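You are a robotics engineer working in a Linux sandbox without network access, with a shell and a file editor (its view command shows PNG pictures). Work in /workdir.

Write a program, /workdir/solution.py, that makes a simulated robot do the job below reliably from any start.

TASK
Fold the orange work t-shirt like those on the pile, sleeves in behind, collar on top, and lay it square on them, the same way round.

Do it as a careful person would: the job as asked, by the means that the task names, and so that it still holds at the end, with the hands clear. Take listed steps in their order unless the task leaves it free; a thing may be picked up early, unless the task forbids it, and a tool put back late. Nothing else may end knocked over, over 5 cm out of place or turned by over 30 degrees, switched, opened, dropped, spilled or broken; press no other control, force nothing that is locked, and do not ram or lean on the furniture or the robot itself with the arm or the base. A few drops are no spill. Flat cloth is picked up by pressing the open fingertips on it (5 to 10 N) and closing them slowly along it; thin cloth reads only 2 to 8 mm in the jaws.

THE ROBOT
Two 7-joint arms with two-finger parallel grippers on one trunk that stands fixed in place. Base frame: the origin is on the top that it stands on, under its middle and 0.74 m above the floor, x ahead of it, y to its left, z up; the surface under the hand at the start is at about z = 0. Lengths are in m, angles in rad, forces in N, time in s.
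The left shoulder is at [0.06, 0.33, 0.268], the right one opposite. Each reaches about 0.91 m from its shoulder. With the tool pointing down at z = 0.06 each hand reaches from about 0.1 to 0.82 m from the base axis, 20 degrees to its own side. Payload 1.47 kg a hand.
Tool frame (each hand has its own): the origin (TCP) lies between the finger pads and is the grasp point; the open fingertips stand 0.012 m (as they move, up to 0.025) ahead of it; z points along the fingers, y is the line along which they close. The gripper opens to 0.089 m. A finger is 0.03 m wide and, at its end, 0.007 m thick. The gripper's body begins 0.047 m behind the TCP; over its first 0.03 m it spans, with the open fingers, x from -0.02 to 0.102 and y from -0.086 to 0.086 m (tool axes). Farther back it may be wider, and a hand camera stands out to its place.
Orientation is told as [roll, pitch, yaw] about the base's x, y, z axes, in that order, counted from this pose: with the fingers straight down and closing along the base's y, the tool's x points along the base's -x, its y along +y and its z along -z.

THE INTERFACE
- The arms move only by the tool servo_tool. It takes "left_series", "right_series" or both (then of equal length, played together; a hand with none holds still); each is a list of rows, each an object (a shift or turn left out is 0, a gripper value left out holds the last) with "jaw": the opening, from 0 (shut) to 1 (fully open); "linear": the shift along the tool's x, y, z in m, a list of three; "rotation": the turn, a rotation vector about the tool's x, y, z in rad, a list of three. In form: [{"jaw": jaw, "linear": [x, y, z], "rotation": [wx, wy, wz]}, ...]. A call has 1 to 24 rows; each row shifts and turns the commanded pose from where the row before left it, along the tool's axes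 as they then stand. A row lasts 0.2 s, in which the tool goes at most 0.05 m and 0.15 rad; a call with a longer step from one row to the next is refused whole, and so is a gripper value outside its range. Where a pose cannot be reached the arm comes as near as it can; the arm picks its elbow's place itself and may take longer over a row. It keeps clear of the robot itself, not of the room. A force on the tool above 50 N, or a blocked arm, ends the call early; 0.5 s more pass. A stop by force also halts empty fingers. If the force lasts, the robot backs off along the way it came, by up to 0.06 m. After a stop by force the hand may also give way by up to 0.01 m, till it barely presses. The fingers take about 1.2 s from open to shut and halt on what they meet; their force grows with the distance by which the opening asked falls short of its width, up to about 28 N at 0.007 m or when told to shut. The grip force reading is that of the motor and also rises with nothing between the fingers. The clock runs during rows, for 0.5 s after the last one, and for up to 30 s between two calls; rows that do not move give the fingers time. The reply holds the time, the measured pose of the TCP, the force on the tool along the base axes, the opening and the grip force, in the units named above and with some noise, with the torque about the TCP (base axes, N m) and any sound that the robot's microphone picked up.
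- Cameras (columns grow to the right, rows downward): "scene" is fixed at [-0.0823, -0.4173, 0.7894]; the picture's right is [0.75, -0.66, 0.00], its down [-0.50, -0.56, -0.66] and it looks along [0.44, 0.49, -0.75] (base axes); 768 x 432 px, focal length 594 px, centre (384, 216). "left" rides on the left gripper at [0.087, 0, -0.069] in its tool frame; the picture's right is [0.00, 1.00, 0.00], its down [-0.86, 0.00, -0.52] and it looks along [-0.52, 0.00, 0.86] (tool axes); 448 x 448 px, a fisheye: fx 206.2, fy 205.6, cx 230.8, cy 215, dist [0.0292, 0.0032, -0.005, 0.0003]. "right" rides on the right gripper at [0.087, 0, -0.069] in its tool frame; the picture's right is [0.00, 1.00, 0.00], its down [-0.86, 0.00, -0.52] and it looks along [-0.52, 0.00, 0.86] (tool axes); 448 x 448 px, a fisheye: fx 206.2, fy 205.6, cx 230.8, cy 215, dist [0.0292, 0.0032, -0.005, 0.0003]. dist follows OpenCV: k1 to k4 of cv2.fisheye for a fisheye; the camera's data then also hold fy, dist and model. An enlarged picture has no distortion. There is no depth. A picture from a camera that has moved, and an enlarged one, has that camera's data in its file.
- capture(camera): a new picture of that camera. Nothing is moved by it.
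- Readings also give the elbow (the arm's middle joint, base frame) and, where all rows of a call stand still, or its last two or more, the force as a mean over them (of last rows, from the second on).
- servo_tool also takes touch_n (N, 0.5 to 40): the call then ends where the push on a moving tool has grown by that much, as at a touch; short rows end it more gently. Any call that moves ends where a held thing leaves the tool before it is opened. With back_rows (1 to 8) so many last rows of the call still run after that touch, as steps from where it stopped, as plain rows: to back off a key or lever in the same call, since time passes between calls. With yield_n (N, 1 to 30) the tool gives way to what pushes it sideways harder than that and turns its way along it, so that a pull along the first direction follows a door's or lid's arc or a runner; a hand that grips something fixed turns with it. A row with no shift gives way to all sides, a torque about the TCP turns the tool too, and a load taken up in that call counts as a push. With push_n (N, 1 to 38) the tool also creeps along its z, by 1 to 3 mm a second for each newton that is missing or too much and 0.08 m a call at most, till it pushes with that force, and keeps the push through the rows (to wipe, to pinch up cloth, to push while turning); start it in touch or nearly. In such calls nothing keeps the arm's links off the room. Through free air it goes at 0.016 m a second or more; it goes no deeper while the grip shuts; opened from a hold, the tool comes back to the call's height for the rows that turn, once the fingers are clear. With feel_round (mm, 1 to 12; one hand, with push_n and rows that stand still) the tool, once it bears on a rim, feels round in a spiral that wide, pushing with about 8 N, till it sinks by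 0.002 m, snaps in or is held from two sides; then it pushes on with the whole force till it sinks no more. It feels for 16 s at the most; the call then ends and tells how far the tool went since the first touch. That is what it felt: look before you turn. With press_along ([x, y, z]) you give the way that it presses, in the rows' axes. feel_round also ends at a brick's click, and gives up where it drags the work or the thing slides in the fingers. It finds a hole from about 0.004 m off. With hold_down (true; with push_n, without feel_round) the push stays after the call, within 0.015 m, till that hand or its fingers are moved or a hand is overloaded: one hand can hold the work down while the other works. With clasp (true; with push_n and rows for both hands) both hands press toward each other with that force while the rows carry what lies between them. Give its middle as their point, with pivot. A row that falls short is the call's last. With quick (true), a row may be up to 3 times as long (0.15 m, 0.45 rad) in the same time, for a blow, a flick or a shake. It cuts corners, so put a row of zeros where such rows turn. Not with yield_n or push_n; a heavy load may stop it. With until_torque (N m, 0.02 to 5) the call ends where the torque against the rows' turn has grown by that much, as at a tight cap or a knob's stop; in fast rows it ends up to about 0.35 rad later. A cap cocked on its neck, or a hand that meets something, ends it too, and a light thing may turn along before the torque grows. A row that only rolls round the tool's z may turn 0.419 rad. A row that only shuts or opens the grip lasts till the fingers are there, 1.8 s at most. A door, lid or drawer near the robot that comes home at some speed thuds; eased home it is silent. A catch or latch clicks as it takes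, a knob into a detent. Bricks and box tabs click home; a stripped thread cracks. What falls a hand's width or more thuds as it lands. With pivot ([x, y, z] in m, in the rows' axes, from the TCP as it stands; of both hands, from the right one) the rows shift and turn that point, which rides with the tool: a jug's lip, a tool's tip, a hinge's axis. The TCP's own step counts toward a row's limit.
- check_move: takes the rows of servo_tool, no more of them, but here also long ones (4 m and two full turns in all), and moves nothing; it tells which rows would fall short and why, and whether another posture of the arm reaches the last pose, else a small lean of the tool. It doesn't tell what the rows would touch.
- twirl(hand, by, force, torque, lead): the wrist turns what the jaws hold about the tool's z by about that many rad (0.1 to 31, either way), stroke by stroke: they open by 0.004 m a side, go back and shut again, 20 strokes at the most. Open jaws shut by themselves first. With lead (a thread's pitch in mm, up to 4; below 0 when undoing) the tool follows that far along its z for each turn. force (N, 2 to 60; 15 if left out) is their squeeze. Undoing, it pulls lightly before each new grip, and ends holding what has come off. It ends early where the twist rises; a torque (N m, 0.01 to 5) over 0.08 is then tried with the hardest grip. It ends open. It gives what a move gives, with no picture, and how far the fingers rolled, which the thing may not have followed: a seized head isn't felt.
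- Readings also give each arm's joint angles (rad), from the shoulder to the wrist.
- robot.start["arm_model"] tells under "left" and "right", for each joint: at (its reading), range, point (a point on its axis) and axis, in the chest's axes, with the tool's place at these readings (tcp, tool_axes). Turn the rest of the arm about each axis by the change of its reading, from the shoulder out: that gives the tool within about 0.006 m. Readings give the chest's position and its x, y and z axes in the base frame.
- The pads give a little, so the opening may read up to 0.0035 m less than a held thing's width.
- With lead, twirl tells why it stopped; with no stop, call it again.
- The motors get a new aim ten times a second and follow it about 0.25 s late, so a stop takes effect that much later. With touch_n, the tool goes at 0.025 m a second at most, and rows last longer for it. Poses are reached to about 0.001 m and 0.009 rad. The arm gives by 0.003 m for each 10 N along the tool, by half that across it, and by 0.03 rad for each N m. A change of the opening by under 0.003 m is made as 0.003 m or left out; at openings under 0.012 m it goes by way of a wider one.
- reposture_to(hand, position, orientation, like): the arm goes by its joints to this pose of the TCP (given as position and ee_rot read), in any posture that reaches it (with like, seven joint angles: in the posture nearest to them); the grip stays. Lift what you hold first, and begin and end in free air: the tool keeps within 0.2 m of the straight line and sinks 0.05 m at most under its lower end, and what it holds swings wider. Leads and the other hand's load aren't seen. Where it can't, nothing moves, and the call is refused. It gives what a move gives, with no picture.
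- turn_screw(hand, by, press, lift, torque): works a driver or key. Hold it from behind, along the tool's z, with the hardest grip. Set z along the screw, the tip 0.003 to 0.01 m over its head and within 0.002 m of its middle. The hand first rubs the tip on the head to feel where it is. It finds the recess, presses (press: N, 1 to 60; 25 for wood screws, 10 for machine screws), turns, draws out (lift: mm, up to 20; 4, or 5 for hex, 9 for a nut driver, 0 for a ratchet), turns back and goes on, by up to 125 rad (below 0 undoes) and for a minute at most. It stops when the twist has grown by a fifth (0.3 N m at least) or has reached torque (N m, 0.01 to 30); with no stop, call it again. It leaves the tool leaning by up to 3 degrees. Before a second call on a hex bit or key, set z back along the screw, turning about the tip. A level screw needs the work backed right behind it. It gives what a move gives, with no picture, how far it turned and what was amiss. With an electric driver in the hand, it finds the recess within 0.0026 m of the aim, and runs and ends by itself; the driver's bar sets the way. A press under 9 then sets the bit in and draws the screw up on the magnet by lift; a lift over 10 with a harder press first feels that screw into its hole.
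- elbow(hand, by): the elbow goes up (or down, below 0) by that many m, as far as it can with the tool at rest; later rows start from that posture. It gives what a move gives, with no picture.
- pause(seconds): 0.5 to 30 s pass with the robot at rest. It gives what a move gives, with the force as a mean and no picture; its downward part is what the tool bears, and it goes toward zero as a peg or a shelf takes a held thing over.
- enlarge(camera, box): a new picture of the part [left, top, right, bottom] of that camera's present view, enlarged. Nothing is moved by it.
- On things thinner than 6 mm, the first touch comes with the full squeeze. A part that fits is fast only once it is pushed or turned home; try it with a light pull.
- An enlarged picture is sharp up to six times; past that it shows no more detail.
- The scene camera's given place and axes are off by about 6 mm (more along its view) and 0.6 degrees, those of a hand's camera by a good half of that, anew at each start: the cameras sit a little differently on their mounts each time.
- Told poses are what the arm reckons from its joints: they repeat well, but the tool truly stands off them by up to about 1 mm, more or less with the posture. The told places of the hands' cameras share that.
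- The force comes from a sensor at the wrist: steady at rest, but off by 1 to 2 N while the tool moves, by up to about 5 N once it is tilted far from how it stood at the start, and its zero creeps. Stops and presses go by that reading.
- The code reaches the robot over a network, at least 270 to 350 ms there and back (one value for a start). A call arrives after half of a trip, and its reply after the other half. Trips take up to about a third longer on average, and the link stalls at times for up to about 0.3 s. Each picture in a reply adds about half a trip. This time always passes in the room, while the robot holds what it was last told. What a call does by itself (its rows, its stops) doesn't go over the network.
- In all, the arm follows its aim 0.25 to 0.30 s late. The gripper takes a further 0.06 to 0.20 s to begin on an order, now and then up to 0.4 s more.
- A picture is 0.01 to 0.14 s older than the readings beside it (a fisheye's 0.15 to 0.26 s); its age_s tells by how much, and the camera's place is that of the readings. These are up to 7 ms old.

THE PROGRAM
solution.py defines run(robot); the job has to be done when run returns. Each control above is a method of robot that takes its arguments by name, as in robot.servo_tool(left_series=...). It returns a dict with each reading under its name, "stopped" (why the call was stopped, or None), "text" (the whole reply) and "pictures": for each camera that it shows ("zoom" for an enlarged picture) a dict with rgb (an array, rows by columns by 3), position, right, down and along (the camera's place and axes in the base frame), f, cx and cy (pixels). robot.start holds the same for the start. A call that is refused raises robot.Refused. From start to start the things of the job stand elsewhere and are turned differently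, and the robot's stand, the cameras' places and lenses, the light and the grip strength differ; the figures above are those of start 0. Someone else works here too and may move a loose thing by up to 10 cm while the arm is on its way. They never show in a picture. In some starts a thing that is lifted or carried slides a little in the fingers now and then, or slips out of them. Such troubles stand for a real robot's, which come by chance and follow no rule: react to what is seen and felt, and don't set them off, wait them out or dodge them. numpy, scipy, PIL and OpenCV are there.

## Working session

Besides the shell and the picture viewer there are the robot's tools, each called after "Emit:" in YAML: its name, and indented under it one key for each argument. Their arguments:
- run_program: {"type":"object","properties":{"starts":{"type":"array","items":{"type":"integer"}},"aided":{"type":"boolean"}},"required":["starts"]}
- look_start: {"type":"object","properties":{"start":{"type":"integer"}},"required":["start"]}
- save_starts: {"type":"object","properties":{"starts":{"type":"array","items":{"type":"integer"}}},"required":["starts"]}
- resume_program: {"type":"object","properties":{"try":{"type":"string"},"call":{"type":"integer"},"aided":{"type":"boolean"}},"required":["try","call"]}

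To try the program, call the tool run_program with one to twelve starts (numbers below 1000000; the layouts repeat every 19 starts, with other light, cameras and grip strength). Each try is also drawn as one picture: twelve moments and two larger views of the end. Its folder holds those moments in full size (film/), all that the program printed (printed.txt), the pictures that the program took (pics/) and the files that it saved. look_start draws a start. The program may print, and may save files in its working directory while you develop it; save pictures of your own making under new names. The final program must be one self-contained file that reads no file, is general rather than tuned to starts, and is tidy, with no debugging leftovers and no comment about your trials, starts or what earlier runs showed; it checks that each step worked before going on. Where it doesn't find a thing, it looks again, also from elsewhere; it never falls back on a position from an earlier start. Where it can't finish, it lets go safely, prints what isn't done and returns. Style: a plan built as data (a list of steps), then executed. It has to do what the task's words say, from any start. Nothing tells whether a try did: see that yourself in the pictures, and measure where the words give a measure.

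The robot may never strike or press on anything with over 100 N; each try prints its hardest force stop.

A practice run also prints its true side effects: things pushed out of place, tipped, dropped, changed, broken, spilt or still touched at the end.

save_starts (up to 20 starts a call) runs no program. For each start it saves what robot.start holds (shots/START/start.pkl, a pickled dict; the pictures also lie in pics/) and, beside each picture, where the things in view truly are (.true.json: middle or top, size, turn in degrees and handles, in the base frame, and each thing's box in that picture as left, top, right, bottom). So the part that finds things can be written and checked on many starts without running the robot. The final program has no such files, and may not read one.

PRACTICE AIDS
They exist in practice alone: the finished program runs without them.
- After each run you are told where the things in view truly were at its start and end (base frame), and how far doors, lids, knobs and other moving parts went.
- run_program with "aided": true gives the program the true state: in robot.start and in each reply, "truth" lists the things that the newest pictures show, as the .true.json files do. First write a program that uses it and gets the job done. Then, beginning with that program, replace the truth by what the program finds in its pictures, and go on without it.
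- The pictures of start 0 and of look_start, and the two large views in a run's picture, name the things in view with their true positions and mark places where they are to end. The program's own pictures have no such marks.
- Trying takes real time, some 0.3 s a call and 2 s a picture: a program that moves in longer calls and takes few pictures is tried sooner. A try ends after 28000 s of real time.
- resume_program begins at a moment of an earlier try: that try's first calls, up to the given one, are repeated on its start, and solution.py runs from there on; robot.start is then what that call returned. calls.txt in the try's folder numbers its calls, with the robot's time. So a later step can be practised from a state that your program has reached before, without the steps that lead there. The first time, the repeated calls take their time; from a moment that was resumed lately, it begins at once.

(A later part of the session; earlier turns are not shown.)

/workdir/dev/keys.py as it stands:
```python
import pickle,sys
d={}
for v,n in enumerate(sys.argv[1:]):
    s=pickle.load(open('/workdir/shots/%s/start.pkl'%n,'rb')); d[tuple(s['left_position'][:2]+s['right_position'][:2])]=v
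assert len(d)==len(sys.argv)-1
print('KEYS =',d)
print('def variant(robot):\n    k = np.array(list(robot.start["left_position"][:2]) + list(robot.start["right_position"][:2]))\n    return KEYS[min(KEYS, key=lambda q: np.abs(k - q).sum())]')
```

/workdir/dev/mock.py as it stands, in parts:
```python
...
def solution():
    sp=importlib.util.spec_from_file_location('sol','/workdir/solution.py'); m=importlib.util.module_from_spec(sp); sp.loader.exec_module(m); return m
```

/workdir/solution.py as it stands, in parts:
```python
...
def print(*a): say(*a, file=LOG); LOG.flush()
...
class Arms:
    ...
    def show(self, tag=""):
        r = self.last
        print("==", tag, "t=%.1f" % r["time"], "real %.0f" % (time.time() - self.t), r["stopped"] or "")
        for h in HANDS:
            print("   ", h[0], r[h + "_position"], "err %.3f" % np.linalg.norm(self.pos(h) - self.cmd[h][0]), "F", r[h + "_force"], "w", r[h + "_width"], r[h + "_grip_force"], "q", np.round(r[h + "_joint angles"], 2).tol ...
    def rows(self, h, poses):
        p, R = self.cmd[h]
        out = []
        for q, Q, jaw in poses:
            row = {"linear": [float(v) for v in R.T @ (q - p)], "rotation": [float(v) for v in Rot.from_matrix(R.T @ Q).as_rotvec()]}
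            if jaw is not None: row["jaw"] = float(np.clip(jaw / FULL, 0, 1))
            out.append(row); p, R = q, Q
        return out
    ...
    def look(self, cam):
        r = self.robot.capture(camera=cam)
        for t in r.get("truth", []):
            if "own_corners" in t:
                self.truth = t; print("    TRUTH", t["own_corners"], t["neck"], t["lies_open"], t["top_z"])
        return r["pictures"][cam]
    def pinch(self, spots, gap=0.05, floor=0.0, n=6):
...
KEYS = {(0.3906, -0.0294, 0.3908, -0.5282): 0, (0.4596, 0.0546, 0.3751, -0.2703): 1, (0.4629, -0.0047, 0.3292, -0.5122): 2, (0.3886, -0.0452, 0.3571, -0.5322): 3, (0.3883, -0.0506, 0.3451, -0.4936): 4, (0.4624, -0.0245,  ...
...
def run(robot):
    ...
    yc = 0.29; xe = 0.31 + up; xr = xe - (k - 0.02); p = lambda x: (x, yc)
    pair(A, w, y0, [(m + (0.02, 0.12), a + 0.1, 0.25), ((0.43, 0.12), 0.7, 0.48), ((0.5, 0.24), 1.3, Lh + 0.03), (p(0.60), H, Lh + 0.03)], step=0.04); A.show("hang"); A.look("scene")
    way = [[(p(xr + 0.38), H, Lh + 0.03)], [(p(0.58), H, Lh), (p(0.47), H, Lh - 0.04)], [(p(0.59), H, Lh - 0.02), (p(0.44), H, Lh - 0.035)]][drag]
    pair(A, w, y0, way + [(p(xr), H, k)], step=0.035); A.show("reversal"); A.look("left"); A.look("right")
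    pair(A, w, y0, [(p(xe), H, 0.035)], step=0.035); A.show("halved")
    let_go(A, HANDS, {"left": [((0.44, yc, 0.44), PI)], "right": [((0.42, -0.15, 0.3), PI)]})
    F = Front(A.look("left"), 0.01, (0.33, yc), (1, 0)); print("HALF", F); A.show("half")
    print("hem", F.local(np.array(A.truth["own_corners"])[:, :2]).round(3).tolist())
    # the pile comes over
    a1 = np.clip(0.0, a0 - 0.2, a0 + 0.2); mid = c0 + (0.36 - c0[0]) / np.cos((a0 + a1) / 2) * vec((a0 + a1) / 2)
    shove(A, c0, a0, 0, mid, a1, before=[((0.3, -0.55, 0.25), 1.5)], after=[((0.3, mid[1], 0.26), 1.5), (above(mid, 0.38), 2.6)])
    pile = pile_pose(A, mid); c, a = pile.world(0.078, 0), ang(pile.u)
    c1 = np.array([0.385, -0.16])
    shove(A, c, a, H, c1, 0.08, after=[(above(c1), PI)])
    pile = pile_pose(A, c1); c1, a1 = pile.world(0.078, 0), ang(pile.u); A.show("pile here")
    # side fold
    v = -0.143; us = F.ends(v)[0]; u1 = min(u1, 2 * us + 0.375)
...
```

```bash
cd /workdir; cat > dev/c1_base.py <<'E'
"""Fold the orange work t-shirt and lay it square on the pile.

The shirt is spread out face up, folded in half with the hem behind, and then
lowered onto the pile so that both of its sides fold in behind it. That last fold
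takes two hands and the left one cannot reach the pile, so the pile is slid over
for it and slid back afterwards.

On a shirt, u runs toward the collar and v to the left of that. Metres and radians.
"""
from dataclasses import dataclass, replace

import cv2
import numpy as np
from scipy import ndimage
from scipy.spatial.transform import Rotation

PI = np.pi
QUARTER = PI / 2


class Trouble(Exception):
    """A step did not work."""


# ---------------------------------------------------------------- plane geometry

def heading(angle):
    return np.array([np.cos(angle), np.sin(angle)])


def angle_of(vector):
    return float(np.arctan2(vector[1], vector[0]))


def left_of(vector):
    return np.array([-vector[1], vector[0]])


def cross(a, b):
    return a[..., 0] * b[..., 1] - a[..., 1] * b[..., 0]


def distance(a, b):
    return np.linalg.norm(np.subtract(a, b), axis=-1)


def at(xy, z):
    return np.array([xy[0], xy[1], z], float)


def wrap(angle, near, period=2 * PI):
    """The equivalent angle that lies closest to near."""
    return near + (angle - near + period / 2) % period - period / 2


class Frame:
    """A place and a direction on the table, with the outline of what lies there."""

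    def __init__(self, origin, angle, outline=None):
        self.origin, self.angle, self.outline = np.array(origin, float), angle, outline
        self.u = heading(angle)
        self.v = left_of(self.u)

    def world(self, u, v):
        return self.origin + u * self.u + v * self.v

    def local(self, points):
        return (np.asarray(points) - self.origin) @ np.stack([self.u, self.v], 1)

    def span(self, axis, offset):
        """Where a line along u (axis 0) or v (axis 1) enters and leaves the outline."""
        points = self.local(self.outline)
        hits = points[np.abs(points[:, 1 - axis] - offset) < 0.004, axis]
        if not len(hits):
            raise Trouble("the shirt's outline is not as it should be")
        return hits.min(), hits.max()


# ---------------------------------------------------------------- seeing

CELL = 0.002
GRID = np.stack(np.meshgrid(np.arange(0.76, -0.14, -CELL), np.arange(0.8, -1.1, -CELL), indexing="ij"), -1)


def colours(picture, points, height):
    """What a hand camera's picture shows at these table places; black where it doesn't."""
    rays = np.dstack([points, np.full(points.shape[:2], height)]) - picture["position"]
    x, y, z = (rays @ np.asarray(picture[axis]) for axis in ("right", "down", "along"))
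    radius = np.hypot(x, y) + 1e-12
    theta = np.arctan2(radius, z)
    bent = theta * (1 + sum(k * theta ** (2 * n + 2) for n, k in enumerate(picture["dist"])))
    column = np.where(theta < 1.1, picture["cx"] + picture["f"] * bent * x / radius, -10)
    row = picture["cy"] + picture["fy"] * bent * y / radius
    return cv2.remap(picture["rgb"], column.astype("f4"), row.astype("f4"), cv2.INTER_CUBIC)


def orange(picture, height, points=GRID):
    """Which of these table places show orange cloth."""
    def warmth(rgb):
        return (rgb[..., 0] - rgb[..., 2]) / (rgb.sum(2) + 15)

    whole = picture["rgb"].astype("f4")
    plain = (whole.sum(2) > 200) & (warmth(whole) < 0.2)
    cast = np.median(warmth(whole)[plain]) if plain.any() else 0.0
    rgb = cv2.GaussianBlur(colours(picture, points, height).astype("f4"), (0, 0), 0.8)
    return (warmth(rgb) > cast + 0.17) & (rgb[..., 0] > 1.25 * rgb[..., 1])


def morph(mask, operation, size):
    kernel = cv2.getStructuringElement(cv2.MORPH_ELLIPSE, (size, size))
    return cv2.morphologyEx(mask.astype("u1"), operation, kernel) > 0


def regions(mask, least_area):
    labels, count = ndimage.label(mask)
    areas = np.bincount(labels.ravel()) * CELL ** 2
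    return [labels == n for n in range(1, count + 1) if areas[n] > least_area]


def patches(mask):
    return regions(ndimage.binary_fill_holes(morph(mask, cv2.MORPH_OPEN, 3)), 0.02)


def outline_of(patch):
    """The patch's edge, anticlockwise, as points one cell apart."""
    contours, _ = cv2.findContours(patch.astype("u1"), cv2.RETR_EXTERNAL, cv2.CHAIN_APPROX_NONE)
    columns, rows = max(contours, key=len)[:, 0].T
    points = ndimage.gaussian_filter1d(GRID[rows, columns], 1.0, axis=0, mode="wrap")
    if cross(points, np.roll(points, -1, 0)).sum() < 0:
        points = points[::-1]
    points = np.vstack([points, points[:1]])
    run = np.r_[0, np.cumsum(distance(points[1:], points[:-1]))]
    return np.stack([np.interp(np.arange(0, run[-1], CELL), run, points[:, k]) for k in (0, 1)], 1)


def edge_at(outline, index, further=0.0):
    """The point that far along the outline from index, and the way into the cloth there."""
    stretch = outline[(index + round(further / CELL) + np.arange(-8, 9)) % len(outline)]
    return stretch.mean(0), left_of(heading(angle_of(stretch[-1] - stretch[0])))


def find_edge(picture, length):
    """A shirt's edge of this length between two square corners: (outline, index of its end)."""
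    reach = round(0.04 / CELL)
    for patch in patches(orange(picture, 0.003)):
        outline = outline_of(patch)
        before, after = outline - np.roll(outline, reach, 0), np.roll(outline, -reach, 0) - outline
        turn = np.arctan2(cross(before, after), (before * after).sum(1))
        sharpest = turn == ndimage.maximum_filter1d(turn, 2 * reach + 1, mode="wrap")
        corners = np.flatnonzero(sharpest & (turn > 1.1))
        for start, end in zip(corners, np.roll(corners, -1)):
            fits = abs((end - start) % len(outline) * CELL - length) < 0.02 + 0.05 * length
            if fits and abs(turn[end] - QUARTER) < 0.3 and not any(patch[s].any() for s, _ in stripes(patch & orange(picture, 0.003))):
                return outline, end
    return None


def stripes(mask):
    """The shirts' pale chest stripes, each as (region, frame across it)."""
    gaps = morph(morph(mask, cv2.MORPH_CLOSE, 27) & ~mask, cv2.MORPH_OPEN, 7)
    found = []
    for region in regions(gaps, 0.003):
        points = GRID[region]
        spread, axes = np.linalg.eigh(np.cov(points.T))
        width, length = np.sqrt(12 * spread)
        if 0.16 < length < 0.27 and 0.022 < width < 0.06:
            found.append((region, Frame(points.mean(0), angle_of(axes[:, 0]))))
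    return found


def find_front(picture, height, near, within=0.2):
    """The shirt front whose stripe is nearest to a place, as a frame on that stripe."""
    mask = orange(picture, height)
    for region, stripe in sorted(stripes(mask), key=lambda s: distance(s[1].origin, near)):
        if distance(stripe.origin, near) > within:
            break
        for patch in patches(mask | morph(region, cv2.MORPH_DILATE, 5)):
            if patch[region].any():
                outline = outline_of(patch)
                ways = [Frame(stripe.origin, wrap(stripe.angle + turn, 0), outline) for turn in (0, PI)]
                return min(ways, key=lambda front: abs(front.span(0, 0)[1] - COLLAR))
    return None


def share_of_cloth(picture, frame, us, vs, height=0.003):
    """How much of a rectangle in this frame shows orange cloth."""
    u, v = np.meshgrid(np.arange(*us, CELL / 2), np.arange(*vs, CELL / 2))
    return orange(picture, height, frame.world(u[..., None], v[..., None])).mean()


# ---------------------------------------------------------------- moving

HANDS = ("left", "right")
SHOULDERS = {"left": np.array([0.06, 0.33, 0.268]), "right": np.array([0.06, -0.33, 0.268])}
TOOL_DOWN = np.diag([-1.0, 1.0, -1.0])
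WIDE = 0.0887
PLUMB = (0.0, 0.0)


@dataclass
class Pose:
    """Yaw counts on past a full turn, as the wrist does. The fingers are swung toward lean."""
    point: tuple
    yaw: float
    opening: float = None
    lean: tuple = None

    def rotation(self):
        swing = Rotation.from_rotvec([self.lean[1], -self.lean[0], 0.0])
        return (swing * Rotation.from_euler("z", self.yaw)).as_matrix() @ TOOL_DOWN

    def moved(self, shift, **changes):
        return replace(self, point=np.add(self.point, shift), **changes)


def needed_lean(hand, point):
    """The least lean with which the arm is neither stretched nor folded up at this point."""
    x, y, z = np.subtract(point, SHOULDERS[hand])
    radius = np.hypot(x, y)
    lean = np.arange(-0.6, 1.6, 0.01)
    wrist_out = radius - 0.27 * np.sin(lean) - 0.076 * np.cos(lean)
    wrist_up = z + 0.27 * np.cos(lean) - 0.076 * np.sin(lean)
    strain = np.maximum(np.hypot(wrist_out, wrist_up) - 0.615, 0) + np.maximum(0.16 - wrist_out, 0) * (wrist_up < 0.35)
    return lean[np.argmin(strain + 0.006 * np.abs(lean))] * np.array([x, y]) / radius


def touch_height(pose):
    """How high the tool stands when its lowest fingertip meets the table."""
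    link = (pose.opening / 2 - 0.009) / 0.055
    finger = 0.025 - 0.055 * (1 - np.sqrt(1 - link ** 2))
    return float(np.abs(pose.rotation()[2]) @ (0.012, pose.opening / 2, finger))


class Arms:
    """Moves the hands through poses in the base frame."""

    def __init__(self, robot):
        self.robot, self.reading = robot, robot.start
        self.pose = {hand: self.measured(hand) for hand in HANDS}
        self.holding = set()

    def measured(self, hand):
        point = np.array(self.reading[hand + "_position"])
        tool = Rotation.from_euler("xyz", self.reading[hand + "_ee_rot"])
        fingers = tool.apply([0, 0, -1])
        lean = np.arccos(np.clip(-fingers[2], -1, 1)) * heading(angle_of(fingers))
        yaw = angle_of((Rotation.from_rotvec([-lean[1], lean[0], 0]) * tool).apply([1, 0, 0]))
        wrist = self.reading[hand + "_joint angles"][6] * (1 if hand == "left" else -1)
        return Pose(point, wrap(yaw, angle_of(point - SHOULDERS[hand]) + PI + wrist), None, lean)

    def look(self, hand):
        return self.robot.capture(camera=hand)["pictures"][hand]

    def push(self, hand):
        return self.reading[hand + "_force"][2]

    def grips_cloth(self, hand):
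        return 0.001 < self.reading[hand + "_width"] < 0.02

    def move(self, ways, step=0.045, **options):
        """Both hands pass their n-th poses together; a hand with fewer stays at its last."""
        here = {hand: self.pose[hand] for hand in ways}
        rows = {hand: [] for hand in ways}
        for n in range(max(map(len, ways.values()))):
            there = {hand: way[min(n, len(way) - 1)] for hand, way in ways.items()}
            there = {hand: pose if pose.lean is not None else replace(pose, lean=needed_lean(hand, pose.point))
                     for hand, pose in there.items()}
            count = max(self.rows_needed(here[hand], there[hand], step) for hand in ways)
            for hand in ways:
                rows[hand] += [self.between(here[hand], there[hand], k / count) for k in range(1, count + 1)]
            here = there
        total = len(next(iter(rows.values())))
        for part in np.array_split(np.arange(total), -(-total // 24)):
            self.play({hand: [rows[hand][k] for k in part] for hand in ways}, options)
        for hand in ways:
            if distance(self.reading[hand + "_position"], here[hand].point) > 0.02:
                raise Trouble(f"the {hand} hand did not get there")

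    @staticmethod
    def between(a, b, share):
        def mix(first, second):
            return np.add(first, share * np.subtract(second, first))
        return Pose(mix(a.point, b.point), mix(a.yaw, b.yaw), b.opening, mix(a.lean, b.lean))

    @classmethod
    def rows_needed(cls, a, b, step):
        turns = Rotation.from_matrix([cls.between(a, b, k / 8).rotation() for k in range(9)])
        fastest = 8 * (turns[:-1].inv() * turns[1:]).magnitude().max()
        return max(1, int(np.ceil(max(distance(a.point, b.point) / step, fastest / 0.145) - 1e-6)))

    def play(self, poses, options):
        series = {}
        for hand, way in poses.items():
            series[hand + "_series"] = rows = []
            for a, b in zip([self.pose[hand]] + way, way):
                axes = a.rotation().T
                rows.append({"linear": (axes @ np.subtract(b.point, a.point)).tolist(),
                             "rotation": Rotation.from_matrix(axes @ b.rotation()).as_rotvec().tolist()})
                if b.opening is not None:
                    rows[-1]["jaw"] = min(b.opening / WIDE, 1.0)
        self.reading = self.robot.servo_tool(**series, **options)
        for hand, way in poses.items():
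            fell_short = self.reading["stopped"] or f"{hand} hand out of reach" in self.reading["text"]
            self.pose[hand] = self.measured(hand) if fell_short else way[-1]
        if self.reading["stopped"]:
            raise Trouble(self.reading["stopped"])
        for hand in self.holding:
            if not self.grips_cloth(hand):
                raise Trouble(f"the {hand} hand lost the shirt")

    def let_go(self, hands, then=None):
        """Open, lift clear of the cloth, and go on through the poses in then."""
        self.holding -= set(hands)
        ways = {hand: [self.pose[hand].moved((0, 0, rise), opening=0.04) for rise in (0, 0.03, 0.1)] for hand in hands}
        self.move({hand: way + (then or {}).get(hand, []) for hand, way in ways.items()})
E
cat > dev/c2_job.py <<'E'


# ---------------------------------------------------------------- the shirt and the pile

COLLAR = 0.245              # from the stripe to the top of the collar
SHIRT_LENGTH = 0.651        # both halves of the folded shirt together
HEM_WIDTH, CUFF_WIDTH = 0.49, 0.15
PILE_HALF = (0.186, 0.143)
PILE_TOP = 0.039
PILE_STRIPE = -0.08         # from the pile's middle to its stripe
FOLD_Y = 0.28               # where the shirt is folded in half
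DOCK = Frame((0.392, -0.16), 0.08)      # where both hands reach the pile
FARTHEST = 0.645            # no part of a hand goes farther toward the wall

T = dict(vl=0.168, vr=0.125, exc=0.06, hemx=0.425, theta=90, tilt=0.1, out=0.178, inn=0.122, sweep=0.5, drag=0, shear=0.005, vend=0.0)


@dataclass
class Grip:
    """A pinch at inset from a point on the cloth's edge.

    With dip, the fingers' side toward that edge stands lower. While they shut, they travel by sweep.
    """
    edge: np.ndarray
    inward: np.ndarray
    yaw: float
    inset: float = 0.016
    gap: float = 0.04
    dip: tuple = PLUMB
    sweep: tuple = (0.0, 0.0)
    seen: bool = True

    def spot(self):
        return self.edge + self.inset * self.inward

    def pose(self, hand, height):
        across = heading(self.yaw)
        lean = (needed_lean(hand, at(self.spot(), 0.02)) @ across) * across + self.dip
        return Pose(at(self.spot() - 0.024 * np.array(self.dip), height), self.yaw, self.gap, lean)


class Job:
    """What the steps share."""

    def __init__(self, robot):
        self.arms = Arms(robot)
        self.shirt = None
        self.home = self.pile = None
        self.stripe_on_pile = Frame((PILE_STRIPE, 0), 0.0)
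        self.stack_top = PILE_TOP - 0.003

    def search(self, hand, views, find, what):
        """Look from one view after another until find sees it."""
        for view in views:
            if view is not None:
                self.arms.move({hand: [view]})
            found = find(self.arms.look(hand))
            if found is not None:
                return found
        raise Trouble(f"{what} was not found")

    def see_shirt(self, near, height):
        views = [None] + [Pose((x, near[1] + dy, z), PI, WIDE) for x, dy, z in ((0.46, 0, 0.48), (0.42, -0.1, 0.48), (0.42, 0.1, 0.48))]
        self.shirt = self.search("left", views, lambda picture: find_front(picture, height, near), "the shirt's front")
        return self.shirt

    def see_stripe(self, near):
        """The front on top of the pile, seen from above a place near the pile's middle."""
        views = [Pose((min(near[0] + 0.08, 0.45) + dx, near[1] + dy, z), PI, WIDE)
                 for dx, dy, z in ((0, 0, 0.44), (-0.04, 0.1, 0.48), (-0.04, -0.1, 0.44))]
        return self.search("right", views, lambda picture: find_front(picture, self.stack_top, near, 0.28), "the pile")

    def see_pile(self, near):
        front, stripe = self.see_stripe(near), self.stripe_on_pile
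        turned = Frame(front.origin, front.angle - stripe.angle)
        self.pile = Frame(turned.world(*-stripe.origin), turned.angle, front.outline)
        return self.pile

    def pinch(self, grips, by_way_of=None):
        """Hover, check the edges from close by, press, shut along the cloth and lift."""
        arms, hands = self.arms, list(grips)
        arms.move({hand: (by_way_of or {}).get(hand, []) + [grips[hand].pose(hand, z) for z in (0.14, 0.09)] for hand in hands})
        for hand, grip in grips.items():
            if grip.seen:
                across_edge = Frame(grip.edge, angle_of(grip.inward))
                share = share_of_cloth(arms.look(hand), across_edge, (-0.025, 0.025), (-0.008, 0.008))
                if not 0.1 < share < 0.9:
                    raise Trouble("the shirt's edge is no longer where it was")
                grip.edge = grip.edge + (0.5 - share) * 0.05 * grip.inward
        free = {hand: arms.push(hand) for hand in hands}
        down = {hand: grips[hand].pose(hand, touch_height(grips[hand].pose(hand, 0))) for hand in hands}
        arms.move({hand: [down[hand].moved((0, 0, z)) for z in (0.035, 0.018, 0.009, 0.004, 0)] for hand in hands})
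        ways = {}
        for hand, grip in grips.items():
            ease = np.clip(0.0003 * (arms.push(hand) - free[hand] - 9), -0.001, 0.005)
            start = down[hand].moved((0, 0, ease))
            ways[hand] = [start.moved(at(share * np.array(grip.sweep), 0), opening=grip.gap * (1 - share)) for share in (0, 0.25, 0.5, 1, 1)]
            ways[hand] += [ways[hand][-1].moved((0, 0, z)) for z in (0.002, 0.012, 0.03)]
        arms.move(ways)
        for hand in hands:
            if not arms.grips_cloth(hand):
                raise Trouble(f"the {hand} hand caught no cloth")
        arms.holding |= set(hands)

    def carrier(self, stretch=0.0):
        """A function that gives both hands' poses for a place of their middle and a turn from now."""
        held = dict(self.arms.pose)
        middle = np.mean([held[hand].point[:2] for hand in HANDS], 0)

        def poses(*stations):
            ways = {}
            for hand, pose in held.items():
                arm = pose.point[:2] - middle
                length = np.linalg.norm(arm) + stretch
                ways[hand] = [Pose(at(np.add(xy, length * heading(angle_of(arm) + turn)), z), pose.yaw + turn) for xy, z, turn in stations]
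            return ways
        return middle, poses

    def shove(self, side, goal):
        """Steer the pile to goal with the open fingers against its side; side is the push's direction on it."""
        pile, arms = self.pile, self.arms
        way, turn = goal.origin - pile.origin, goal.angle - pile.angle
        length = np.linalg.norm(way)
        share = np.linspace(0, 1, int(np.ceil(length / 0.02)) + 1)
        swerve = np.clip(wrap(angle_of(way) - side - pile.angle - turn / 2, 0), -0.5 * length, 0.5 * length)
        yaws = pile.angle + side + turn * share + 6 * share * (1 - share) * swerve
        ahead = heading(yaws).T
        track = np.vstack([(0, 0), np.cumsum((ahead[1:] + ahead[:-1]) / 2 * length * share[1], 0)])
        track = pile.origin + track + share[:, None] * (way - track[-1])
        behind = PILE_HALF[round(side / QUARTER) % 2] + 0.016
        aside = np.clip(-0.016 * turn / length, -0.035, 0.035)

        def pose(n, clear=0.0, z=0.022):
            return Pose(at(track[n] - (behind + clear) * ahead[n] + aside * left_of(ahead[n]), z), yaws[n], WIDE, PLUMB)

        approach = Pose(at(np.clip(pose(0).point[:2], (0.3, -1), (0.45, 1)), 0.27), (arms.pose["right"].yaw + 2 * yaws[0]) / 3, WIDE)
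        arms.move({"right": [approach, pose(0, 0.018, 0.14), pose(0, 0.018, 0.07)]})
        arms.move({"right": [pose(0, 0.018)]}, touch_n=8)
        arms.move({"right": [pose(0, 0.006)] + [pose(n) for n in range(len(track))] + [pose(-1), pose(-1, 0.012), pose(-1, 0.025)]})
        leave = Pose(at(np.clip(pose(-1).point[:2], (0.3, -1), (0.45, 1)), 0.27), (2 * yaws[-1] + PI) / 3, WIDE)
        arms.move({"right": [pose(-1, 0.025, 0.14), leave]})
        self.see_pile(goal.origin)


# ---------------------------------------------------------------- the steps

def spread_out(job):
    """Take the shirt by one shoulder and by the hem below it, let it hang, and draw it out flat."""
    arms = job.arms
    views = [Pose((0.40, 0.0, 0.42), 3.0, WIDE), Pose((0.44, -0.1, 0.46), PI), Pose((0.42, 0.12, 0.46), 2.6)]
    arms.move({"left": views[:1], "right": [Pose((0.38, -0.52, 0.36), PI, WIDE)]})
    outline, cuff = job.search("left", [None] + views[1:], lambda picture: find_edge(picture, CUFF_WIDTH), "the sleeve")
    edge, inward = edge_at(outline, cuff, 0.18)
    yaw = wrap(angle_of(inward), PI + 0.3 - QUARTER, PI) + QUARTER
    views = [Pose((0.30, 0.17, 0.36), 2.6), Pose((0.30, 0.08, 0.42), 2.6), Pose((0.34, 0.2, 0.44), 2.3)]
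    arms.move({"left": views[:1]})
    job.pinch({"right": Grip(edge, inward, yaw, inset=0.018)})
    arms.move({"right": [Pose((0.50, -0.19, 0.16), yaw - 0.4), Pose((0.55, -0.16, 0.34), 2.3)]}, step=0.04)

    outline, corner = job.search("left", [None] + views[1:], lambda picture: find_edge(picture, HEM_WIDTH), "the hem")
    flap = next((d for d in np.arange(0.10, 0.2, 0.01) if edge_at(outline, corner, -d)[0][1] > -0.17), 0.2)
    edge, inward = edge_at(outline, corner, -flap)
    job.pinch({"left": Grip(edge, inward, wrap(angle_of(inward) + QUARTER, 2.7, PI))})

    hem_y, shoulder_y = 0.42, -0.166
    height, higher = 0.68 - flap, flap - 0.036
    lift = [(0.36, height + 0.01)]
    lay = [(0.50, height - 0.07), (0.605, height - 0.16)]

    def ways(stations):
        return {"left": [Pose((x, hem_y, z), QUARTER) for x, z in stations],
                "right": [Pose((x, shoulder_y, z + higher), QUARTER) for x, z in stations]}

    arms.move({"left": [Pose((0.30, 0.17, 0.22), 2.0), Pose((0.34, hem_y - 0.07, 0.42), QUARTER)] + ways(lift)["left"],
               "right": [Pose((0.45, -0.18, 0.38), 1.9), Pose((0.36, shoulder_y, 0.5), QUARTER)] + ways(lift)["right"]})
    arms.move({"left": ways(lay)["left"] + [Pose((0.185 + higher, hem_y, 0.032), QUARTER)],
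               "right": ways(lay)["right"] + [Pose((0.175, shoulder_y, 0.032), QUARTER)]}, step=0.035)
    arms.let_go(HANDS, {"left": [Pose((0.45, 0.25, 0.30), 2.3), Pose((0.44, 0.04, 0.44), PI)],
                        "right": [Pose((0.22, -0.24, 0.16), QUARTER)]})
    job.see_shirt((0.38, 0.02), 0.005)


def fold_in_half(job):
    """Hang the shirt from its shoulders, lay the hem half face down, and bring the collar half over it."""
    arms, shirt = job.arms, job.shirt
    points = shirt.local(shirt.outline)
    grips = {}
    for hand, side, v in (("left", 1, T["vl"]), ("right", -1, T["vr"])):
        near_neck = (np.abs(side * points[:, 1] - 0.075) < 0.04) & (points[:, 0] < COLLAR + 0.05)
        collar_tip = np.argmax(np.where(near_neck, points[:, 0], -1))
        edge, _ = edge_at(shirt.outline, collar_tip, side * 1.09 * (v - 0.07))
        grips[hand] = Grip(edge, -shirt.u, wrap(shirt.angle + PI, QUARTER), inset=0.017 + 0.44 * (T["vl"] - v))
    job.pinch(grips)

    line = arms.pose["left"].point - arms.pose["right"].point
    turn = QUARTER - angle_of(line)
    middle, poses = job.carrier(max(0.0, (T["vl"] + T["vr"] - 0.012 - np.linalg.norm(line[:2])) / 2))
    y, hanging = FOLD_Y + (T["vl"] - T["vr"]) / 2, 0.635
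    arms.move(poses((middle + (0.02, 0.12), 0.25, 0.1), ((0.43, 0.12), 0.48, 0.45 * turn),
                    ((0.50, y - 0.05), hanging + 0.03, 0.83 * turn), ((0.58, y), hanging + 0.03, turn)), step=0.04)
    ways = poses(((0.56, y), hanging, turn), ((T["hemx"], y), hanging - 0.04, turn), ((0.19, y), 0.345, turn),
                 ((0.30, y), 0.24, turn), ((0.43, y), 0.11, turn), ((0.51, y), 0.035, turn))
    for n, share in ((3, 1.0), (4, 0.7)):
        ways["right"][n] = ways["right"][n].moved((0, share * T["exc"], 0))
    arms.move(ways, step=0.035)
    arms.let_go(HANDS, {"left": [Pose((0.44, FOLD_Y, 0.44), PI)], "right": [Pose((0.42, -0.15, 0.3), PI)]})
    job.see_shirt((0.32, FOLD_Y), 0.01)


def fetch_pile(job):
    """Slide the pile out from beside the right arm's foot, and then along to the dock."""
    job.see_pile(job.see_pile((0.26, -0.62) if job.pile is None else job.pile.origin).origin)
    job.home = job.home or job.pile
    for _ in range(4):
        pile = job.pile
        if DOCK.origin[1] - pile.origin[1] < 0.03:
            return
        if pile.origin[0] < 0.335:
            angle = np.clip(0, pile.angle - 0.2, pile.angle + 0.2)
            way = heading((pile.angle + angle) / 2)
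            job.shove(0, Frame(pile.origin + (0.365 - pile.origin[0]) / way[0] * way, angle))
        else:
            job.shove(QUARTER, DOCK)
    raise Trouble("the pile does not slide as it should")


def fold_onto_pile(job):
    """Hang the shirt from its right fold line, and lower it onto the pile so that both sides turn under."""
    arms, pile = job.arms, job.pile
    shirt = job.see_shirt(job.shirt.origin, 0.01)
    spine = shirt.span(0, -PILE_HALF[1])[0]
    hem = 2 * spine + SHIRT_LENGTH - COLLAR
    if T["theta"] == 90:
        outer, inner = shirt.world(hem - 0.022, -T["out"]), shirt.world(hem - 0.022, -T["inn"])
    else:
        inner = shirt.world(hem - 0.022, -T["inn"]); way = heading(shirt.angle - np.radians(T["theta"]))
        outer = inner + T["out"] * way
    gap = distance(outer, inner); inward = (inner - outer) / gap
    yaw = wrap(angle_of(inward) + QUARTER, PI if T["theta"] > 50 else 1.2, PI)
    grips = {"left": Grip(outer, inward, yaw, gap / 2, gap, T["tilt"] * inward, T["sweep"] * gap / 2 * inward, False),
             "right": Grip(shirt.world(spine, -PILE_HALF[1]), shirt.u, shirt.angle + PI, inset=0.022)}
    job.pinch(grips, {"left": [Pose((0.46, FOLD_Y - 0.05, 0.3), (PI + yaw) / 2)], "right": [Pose((0.3, 0.0, 0.26), PI)]})

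    turn = pile.angle - shirt.angle
    middle, poses = job.carrier(0.002)
    arms.move(poses((middle + (0, 0.03), 0.12, 0)), step=0.03)
    T["peek"](job)
    u, v = shirt.local(middle) - ((COLLAR + spine) / 2, 0)

    def over(across, height, ahead=T["shear"]):
        return pile.world(u + ahead, across), PILE_TOP + height, turn

    if T["drag"]:
        start, lay = -0.16, [over(-0.14, 0.46), over(-0.07, 0.38), over(0.02, 0.33), over(0.215, 0.325)]
    else:
        start, lay = -0.09, [over(-0.06, 0.50), over(0.05, 0.43), over(0.19, 0.32)]
    arms.move(poses((middle + (0, 0.06), 0.25, 0), (middle + (0, 0.02), 0.52, 0), over(start, 0.53)), step=0.04)
    T["peek"](job, "scene")
    arms.move(poses(*lay, over(v + 0.012 + T["vend"], 0.037, 0)), step=0.033)
    arms.let_go(HANDS, {"left": [Pose((0.48, 0.05, 0.3), PI), Pose((0.42, 0.3, 0.36), PI)], "right": [Pose((0.3, -0.3, 0.27), PI)]})
    job.stack_top = PILE_TOP + 0.014
    front = job.see_stripe(pile.origin)
    job.stripe_on_pile = Frame(pile.local(front.origin), front.angle - pile.angle)
    job.pile = Frame(pile.origin, pile.angle, front.outline)


def return_pile(job):
    """Slide the pile back past the right arm's foot, and then to the place where it stood."""
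    home = job.home
    for _ in range(6):
        pile = job.pile
        ahead, aside = pile.local(home.origin)
        if aside < -0.1:
            out = max(0.0, (0.29 - home.origin[0]) / home.u[0])
            job.shove(3 * QUARTER, Frame(home.world(out, 0), min(home.angle, 0.12)))
        elif ahead < -0.012 and pile.origin[0] + PILE_HALF[0] + 0.15 < FARTHEST:
            job.shove(PI, home)
        elif aside > 0.015:
            job.shove(QUARTER, home)
        elif ahead > 0.015:
            job.shove(0, home)
        elif np.hypot(ahead, aside) < 0.035:
            return
        else:
            job.shove(3 * QUARTER, home)
    raise Trouble("the pile does not slide as it should")


PLAN = [
    ("spread the shirt out", spread_out),
    ("fold it in half", fold_in_half),
    ("slide the pile over", fetch_pile),
    ("fold the sides in, onto the pile", fold_onto_pile),
    ("slide the pile back", return_pile),
]


def run(robot):
    job = Job(robot)
    for name, step in PLAN:
        try:
            step(job)
        except Trouble as trouble:
            print(f"Not done: {name} ({trouble})")
            return
E
cat > dev/dbg.py <<'E'


# ================= practice wrapper (not part of the final program)
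import time, inspect
LOG = open("log.txt", "w")
def log(*a): print(*a, file=LOG); LOG.flush()
def r3(a): return np.round(np.asarray(a, float), 3).tolist()
class Spy:
    def __init__(s, robot): s.robot, s.start, s.Refused, s.t = robot, robot.start, robot.Refused, time.time(); s.n = {}
    def where(s):
        fs = [f for f in inspect.stack()[2:] if f.function not in ("play", "move", "look", "run", "_run", "<lambda>", "search")]
        return "/".join("%s:%d" % (f.function, f.lineno) for f in fs[:2] if "solution" in f.filename or True)
    def servo_tool(s, **k):
        r = s.robot.servo_tool(**k)
        log("==", s.where(), "t=%.1f real %.0f" % (r["time"], time.time() - s.t), ("STOPPED " + r["stopped"]) if r["stopped"] else "")
        for h in HANDS:
            if h + "_series" in k: log("   ", h[0], r[h + "_position"], "F", r[h + "_force"], "M", r[h + "_wrist_torque"], "w", r[h + "_width"], r[h + "_grip_force"], "q", np.round(r[h + "_joint angles"], 2).tolist())
        for l in r["text"].split("\n"):
            if "short" in l or "sound" in l: log("NOTE", l)
        return r
    def capture(s, camera):
        r = s.robot.capture(camera=camera); s.n[camera] = s.n.get(camera, -1) + 1
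        T_ = r.get("truth", [])
        log("PIC", camera, s.n[camera], s.where(), "|", [(t["centre"], t["yaw"] + 90) for t in T_ if "folded" in t["name"]], "|", [(t["own_corners"], t["neck"], t["top_z"]) for t in T_ if "own_corners" in t])
        return r
    def __getattr__(s, n): return getattr(s.robot, n)
def _wrap(name):
    f = getattr(Job, name)
    def g(self, *a, **k):
        r = f(self, *a, **k); L = r.local(r.outline)
        log("SEEN", name, r3(r.origin), "%.1f deg" % np.degrees(r.angle), "box", r3(L.min(0)), r3(L.max(0))); return r
    setattr(Job, name, g)
_wrap("see_shirt"); _wrap("see_pile")
_pinch = Job.pinch
def _p(self, grips, *a, **k):
    e = {h: g.edge.copy() for h, g in grips.items()}
    try: return _pinch(self, grips, *a, **k)
    finally: log("PINCH", {h: (r3(g.spot()), "fix %.3f" % ((g.edge - e[h]) @ g.inward), self.shirt and r3(self.shirt.local(g.spot()))) for h, g in grips.items()})
Job.pinch = _p
def _peek(job, *cams):
    for c in cams or ("left", "right"): job.arms.robot.capture(camera=c)
T["peek"] = _peek
_run = run
def run(robot):
    k = np.array(list(robot.start["left_position"][:2]) + list(robot.start["right_position"][:2]))
    v = KEYS[min(KEYS, key=lambda q: np.abs(k - q).sum())]
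    T.update(VARIANTS[v % len(VARIANTS)]); print("variant", v, VARIANTS[v % len(VARIANTS)])
    _run(Spy(robot))
E
cat > dev/v15.py <<'E'
VARIANTS = [
 dict(vr=0.125, exc=0.06, tilt=0.1),
 dict(vr=0.125, exc=0.0, tilt=0.1),
 dict(vr=0.14, exc=0.06, tilt=0.1),
 dict(vr=0.11, exc=0.06, tilt=0.18),
 dict(vr=0.125, exc=0.10, tilt=0.18),
 dict(vr=0.14, exc=0.10, tilt=0.18, out=0.188),
 dict(vr=0.125, exc=0.06, tilt=0.18, drag=1),
 dict(vr=0.11, exc=0.0, tilt=0.1, drag=1),
 dict(vr=0.16, exc=0.0, tilt=0.08, theta=0, inn=0.135, out=0.078, sweep=1.0),
 dict(vr=0.16, exc=0.06, tilt=0.14, theta=24, inn=0.13, out=0.075, sweep=1.0),
 dict(vr=0.14, exc=0.06, tilt=0.14, theta=45, inn=0.13, out=0.07, sweep=1.0, drag=1),
 dict(vr=0.125, exc=0.06, tilt=0.14, theta=65, inn=0.125, out=0.06, sweep=0.7),
]
E
cat > dev/build.sh <<'E'
#!/bin/bash
# build.sh variants.py starts...
cd /workdir; v=$1; shift
(cat dev/c1_base.py dev/c2_job.py dev/dbg.py; python3 dev/keys.py "$@" | head -1; cat dev/$v) > solution.py
E
chmod +x dev/build.sh; dev/build.sh v15.py 16 7 9 18 1 2 6 15 14 3 12 0; python3 -c "import ast;ast.parse(open('solution.py').read())"
```

```text
(no output)
```

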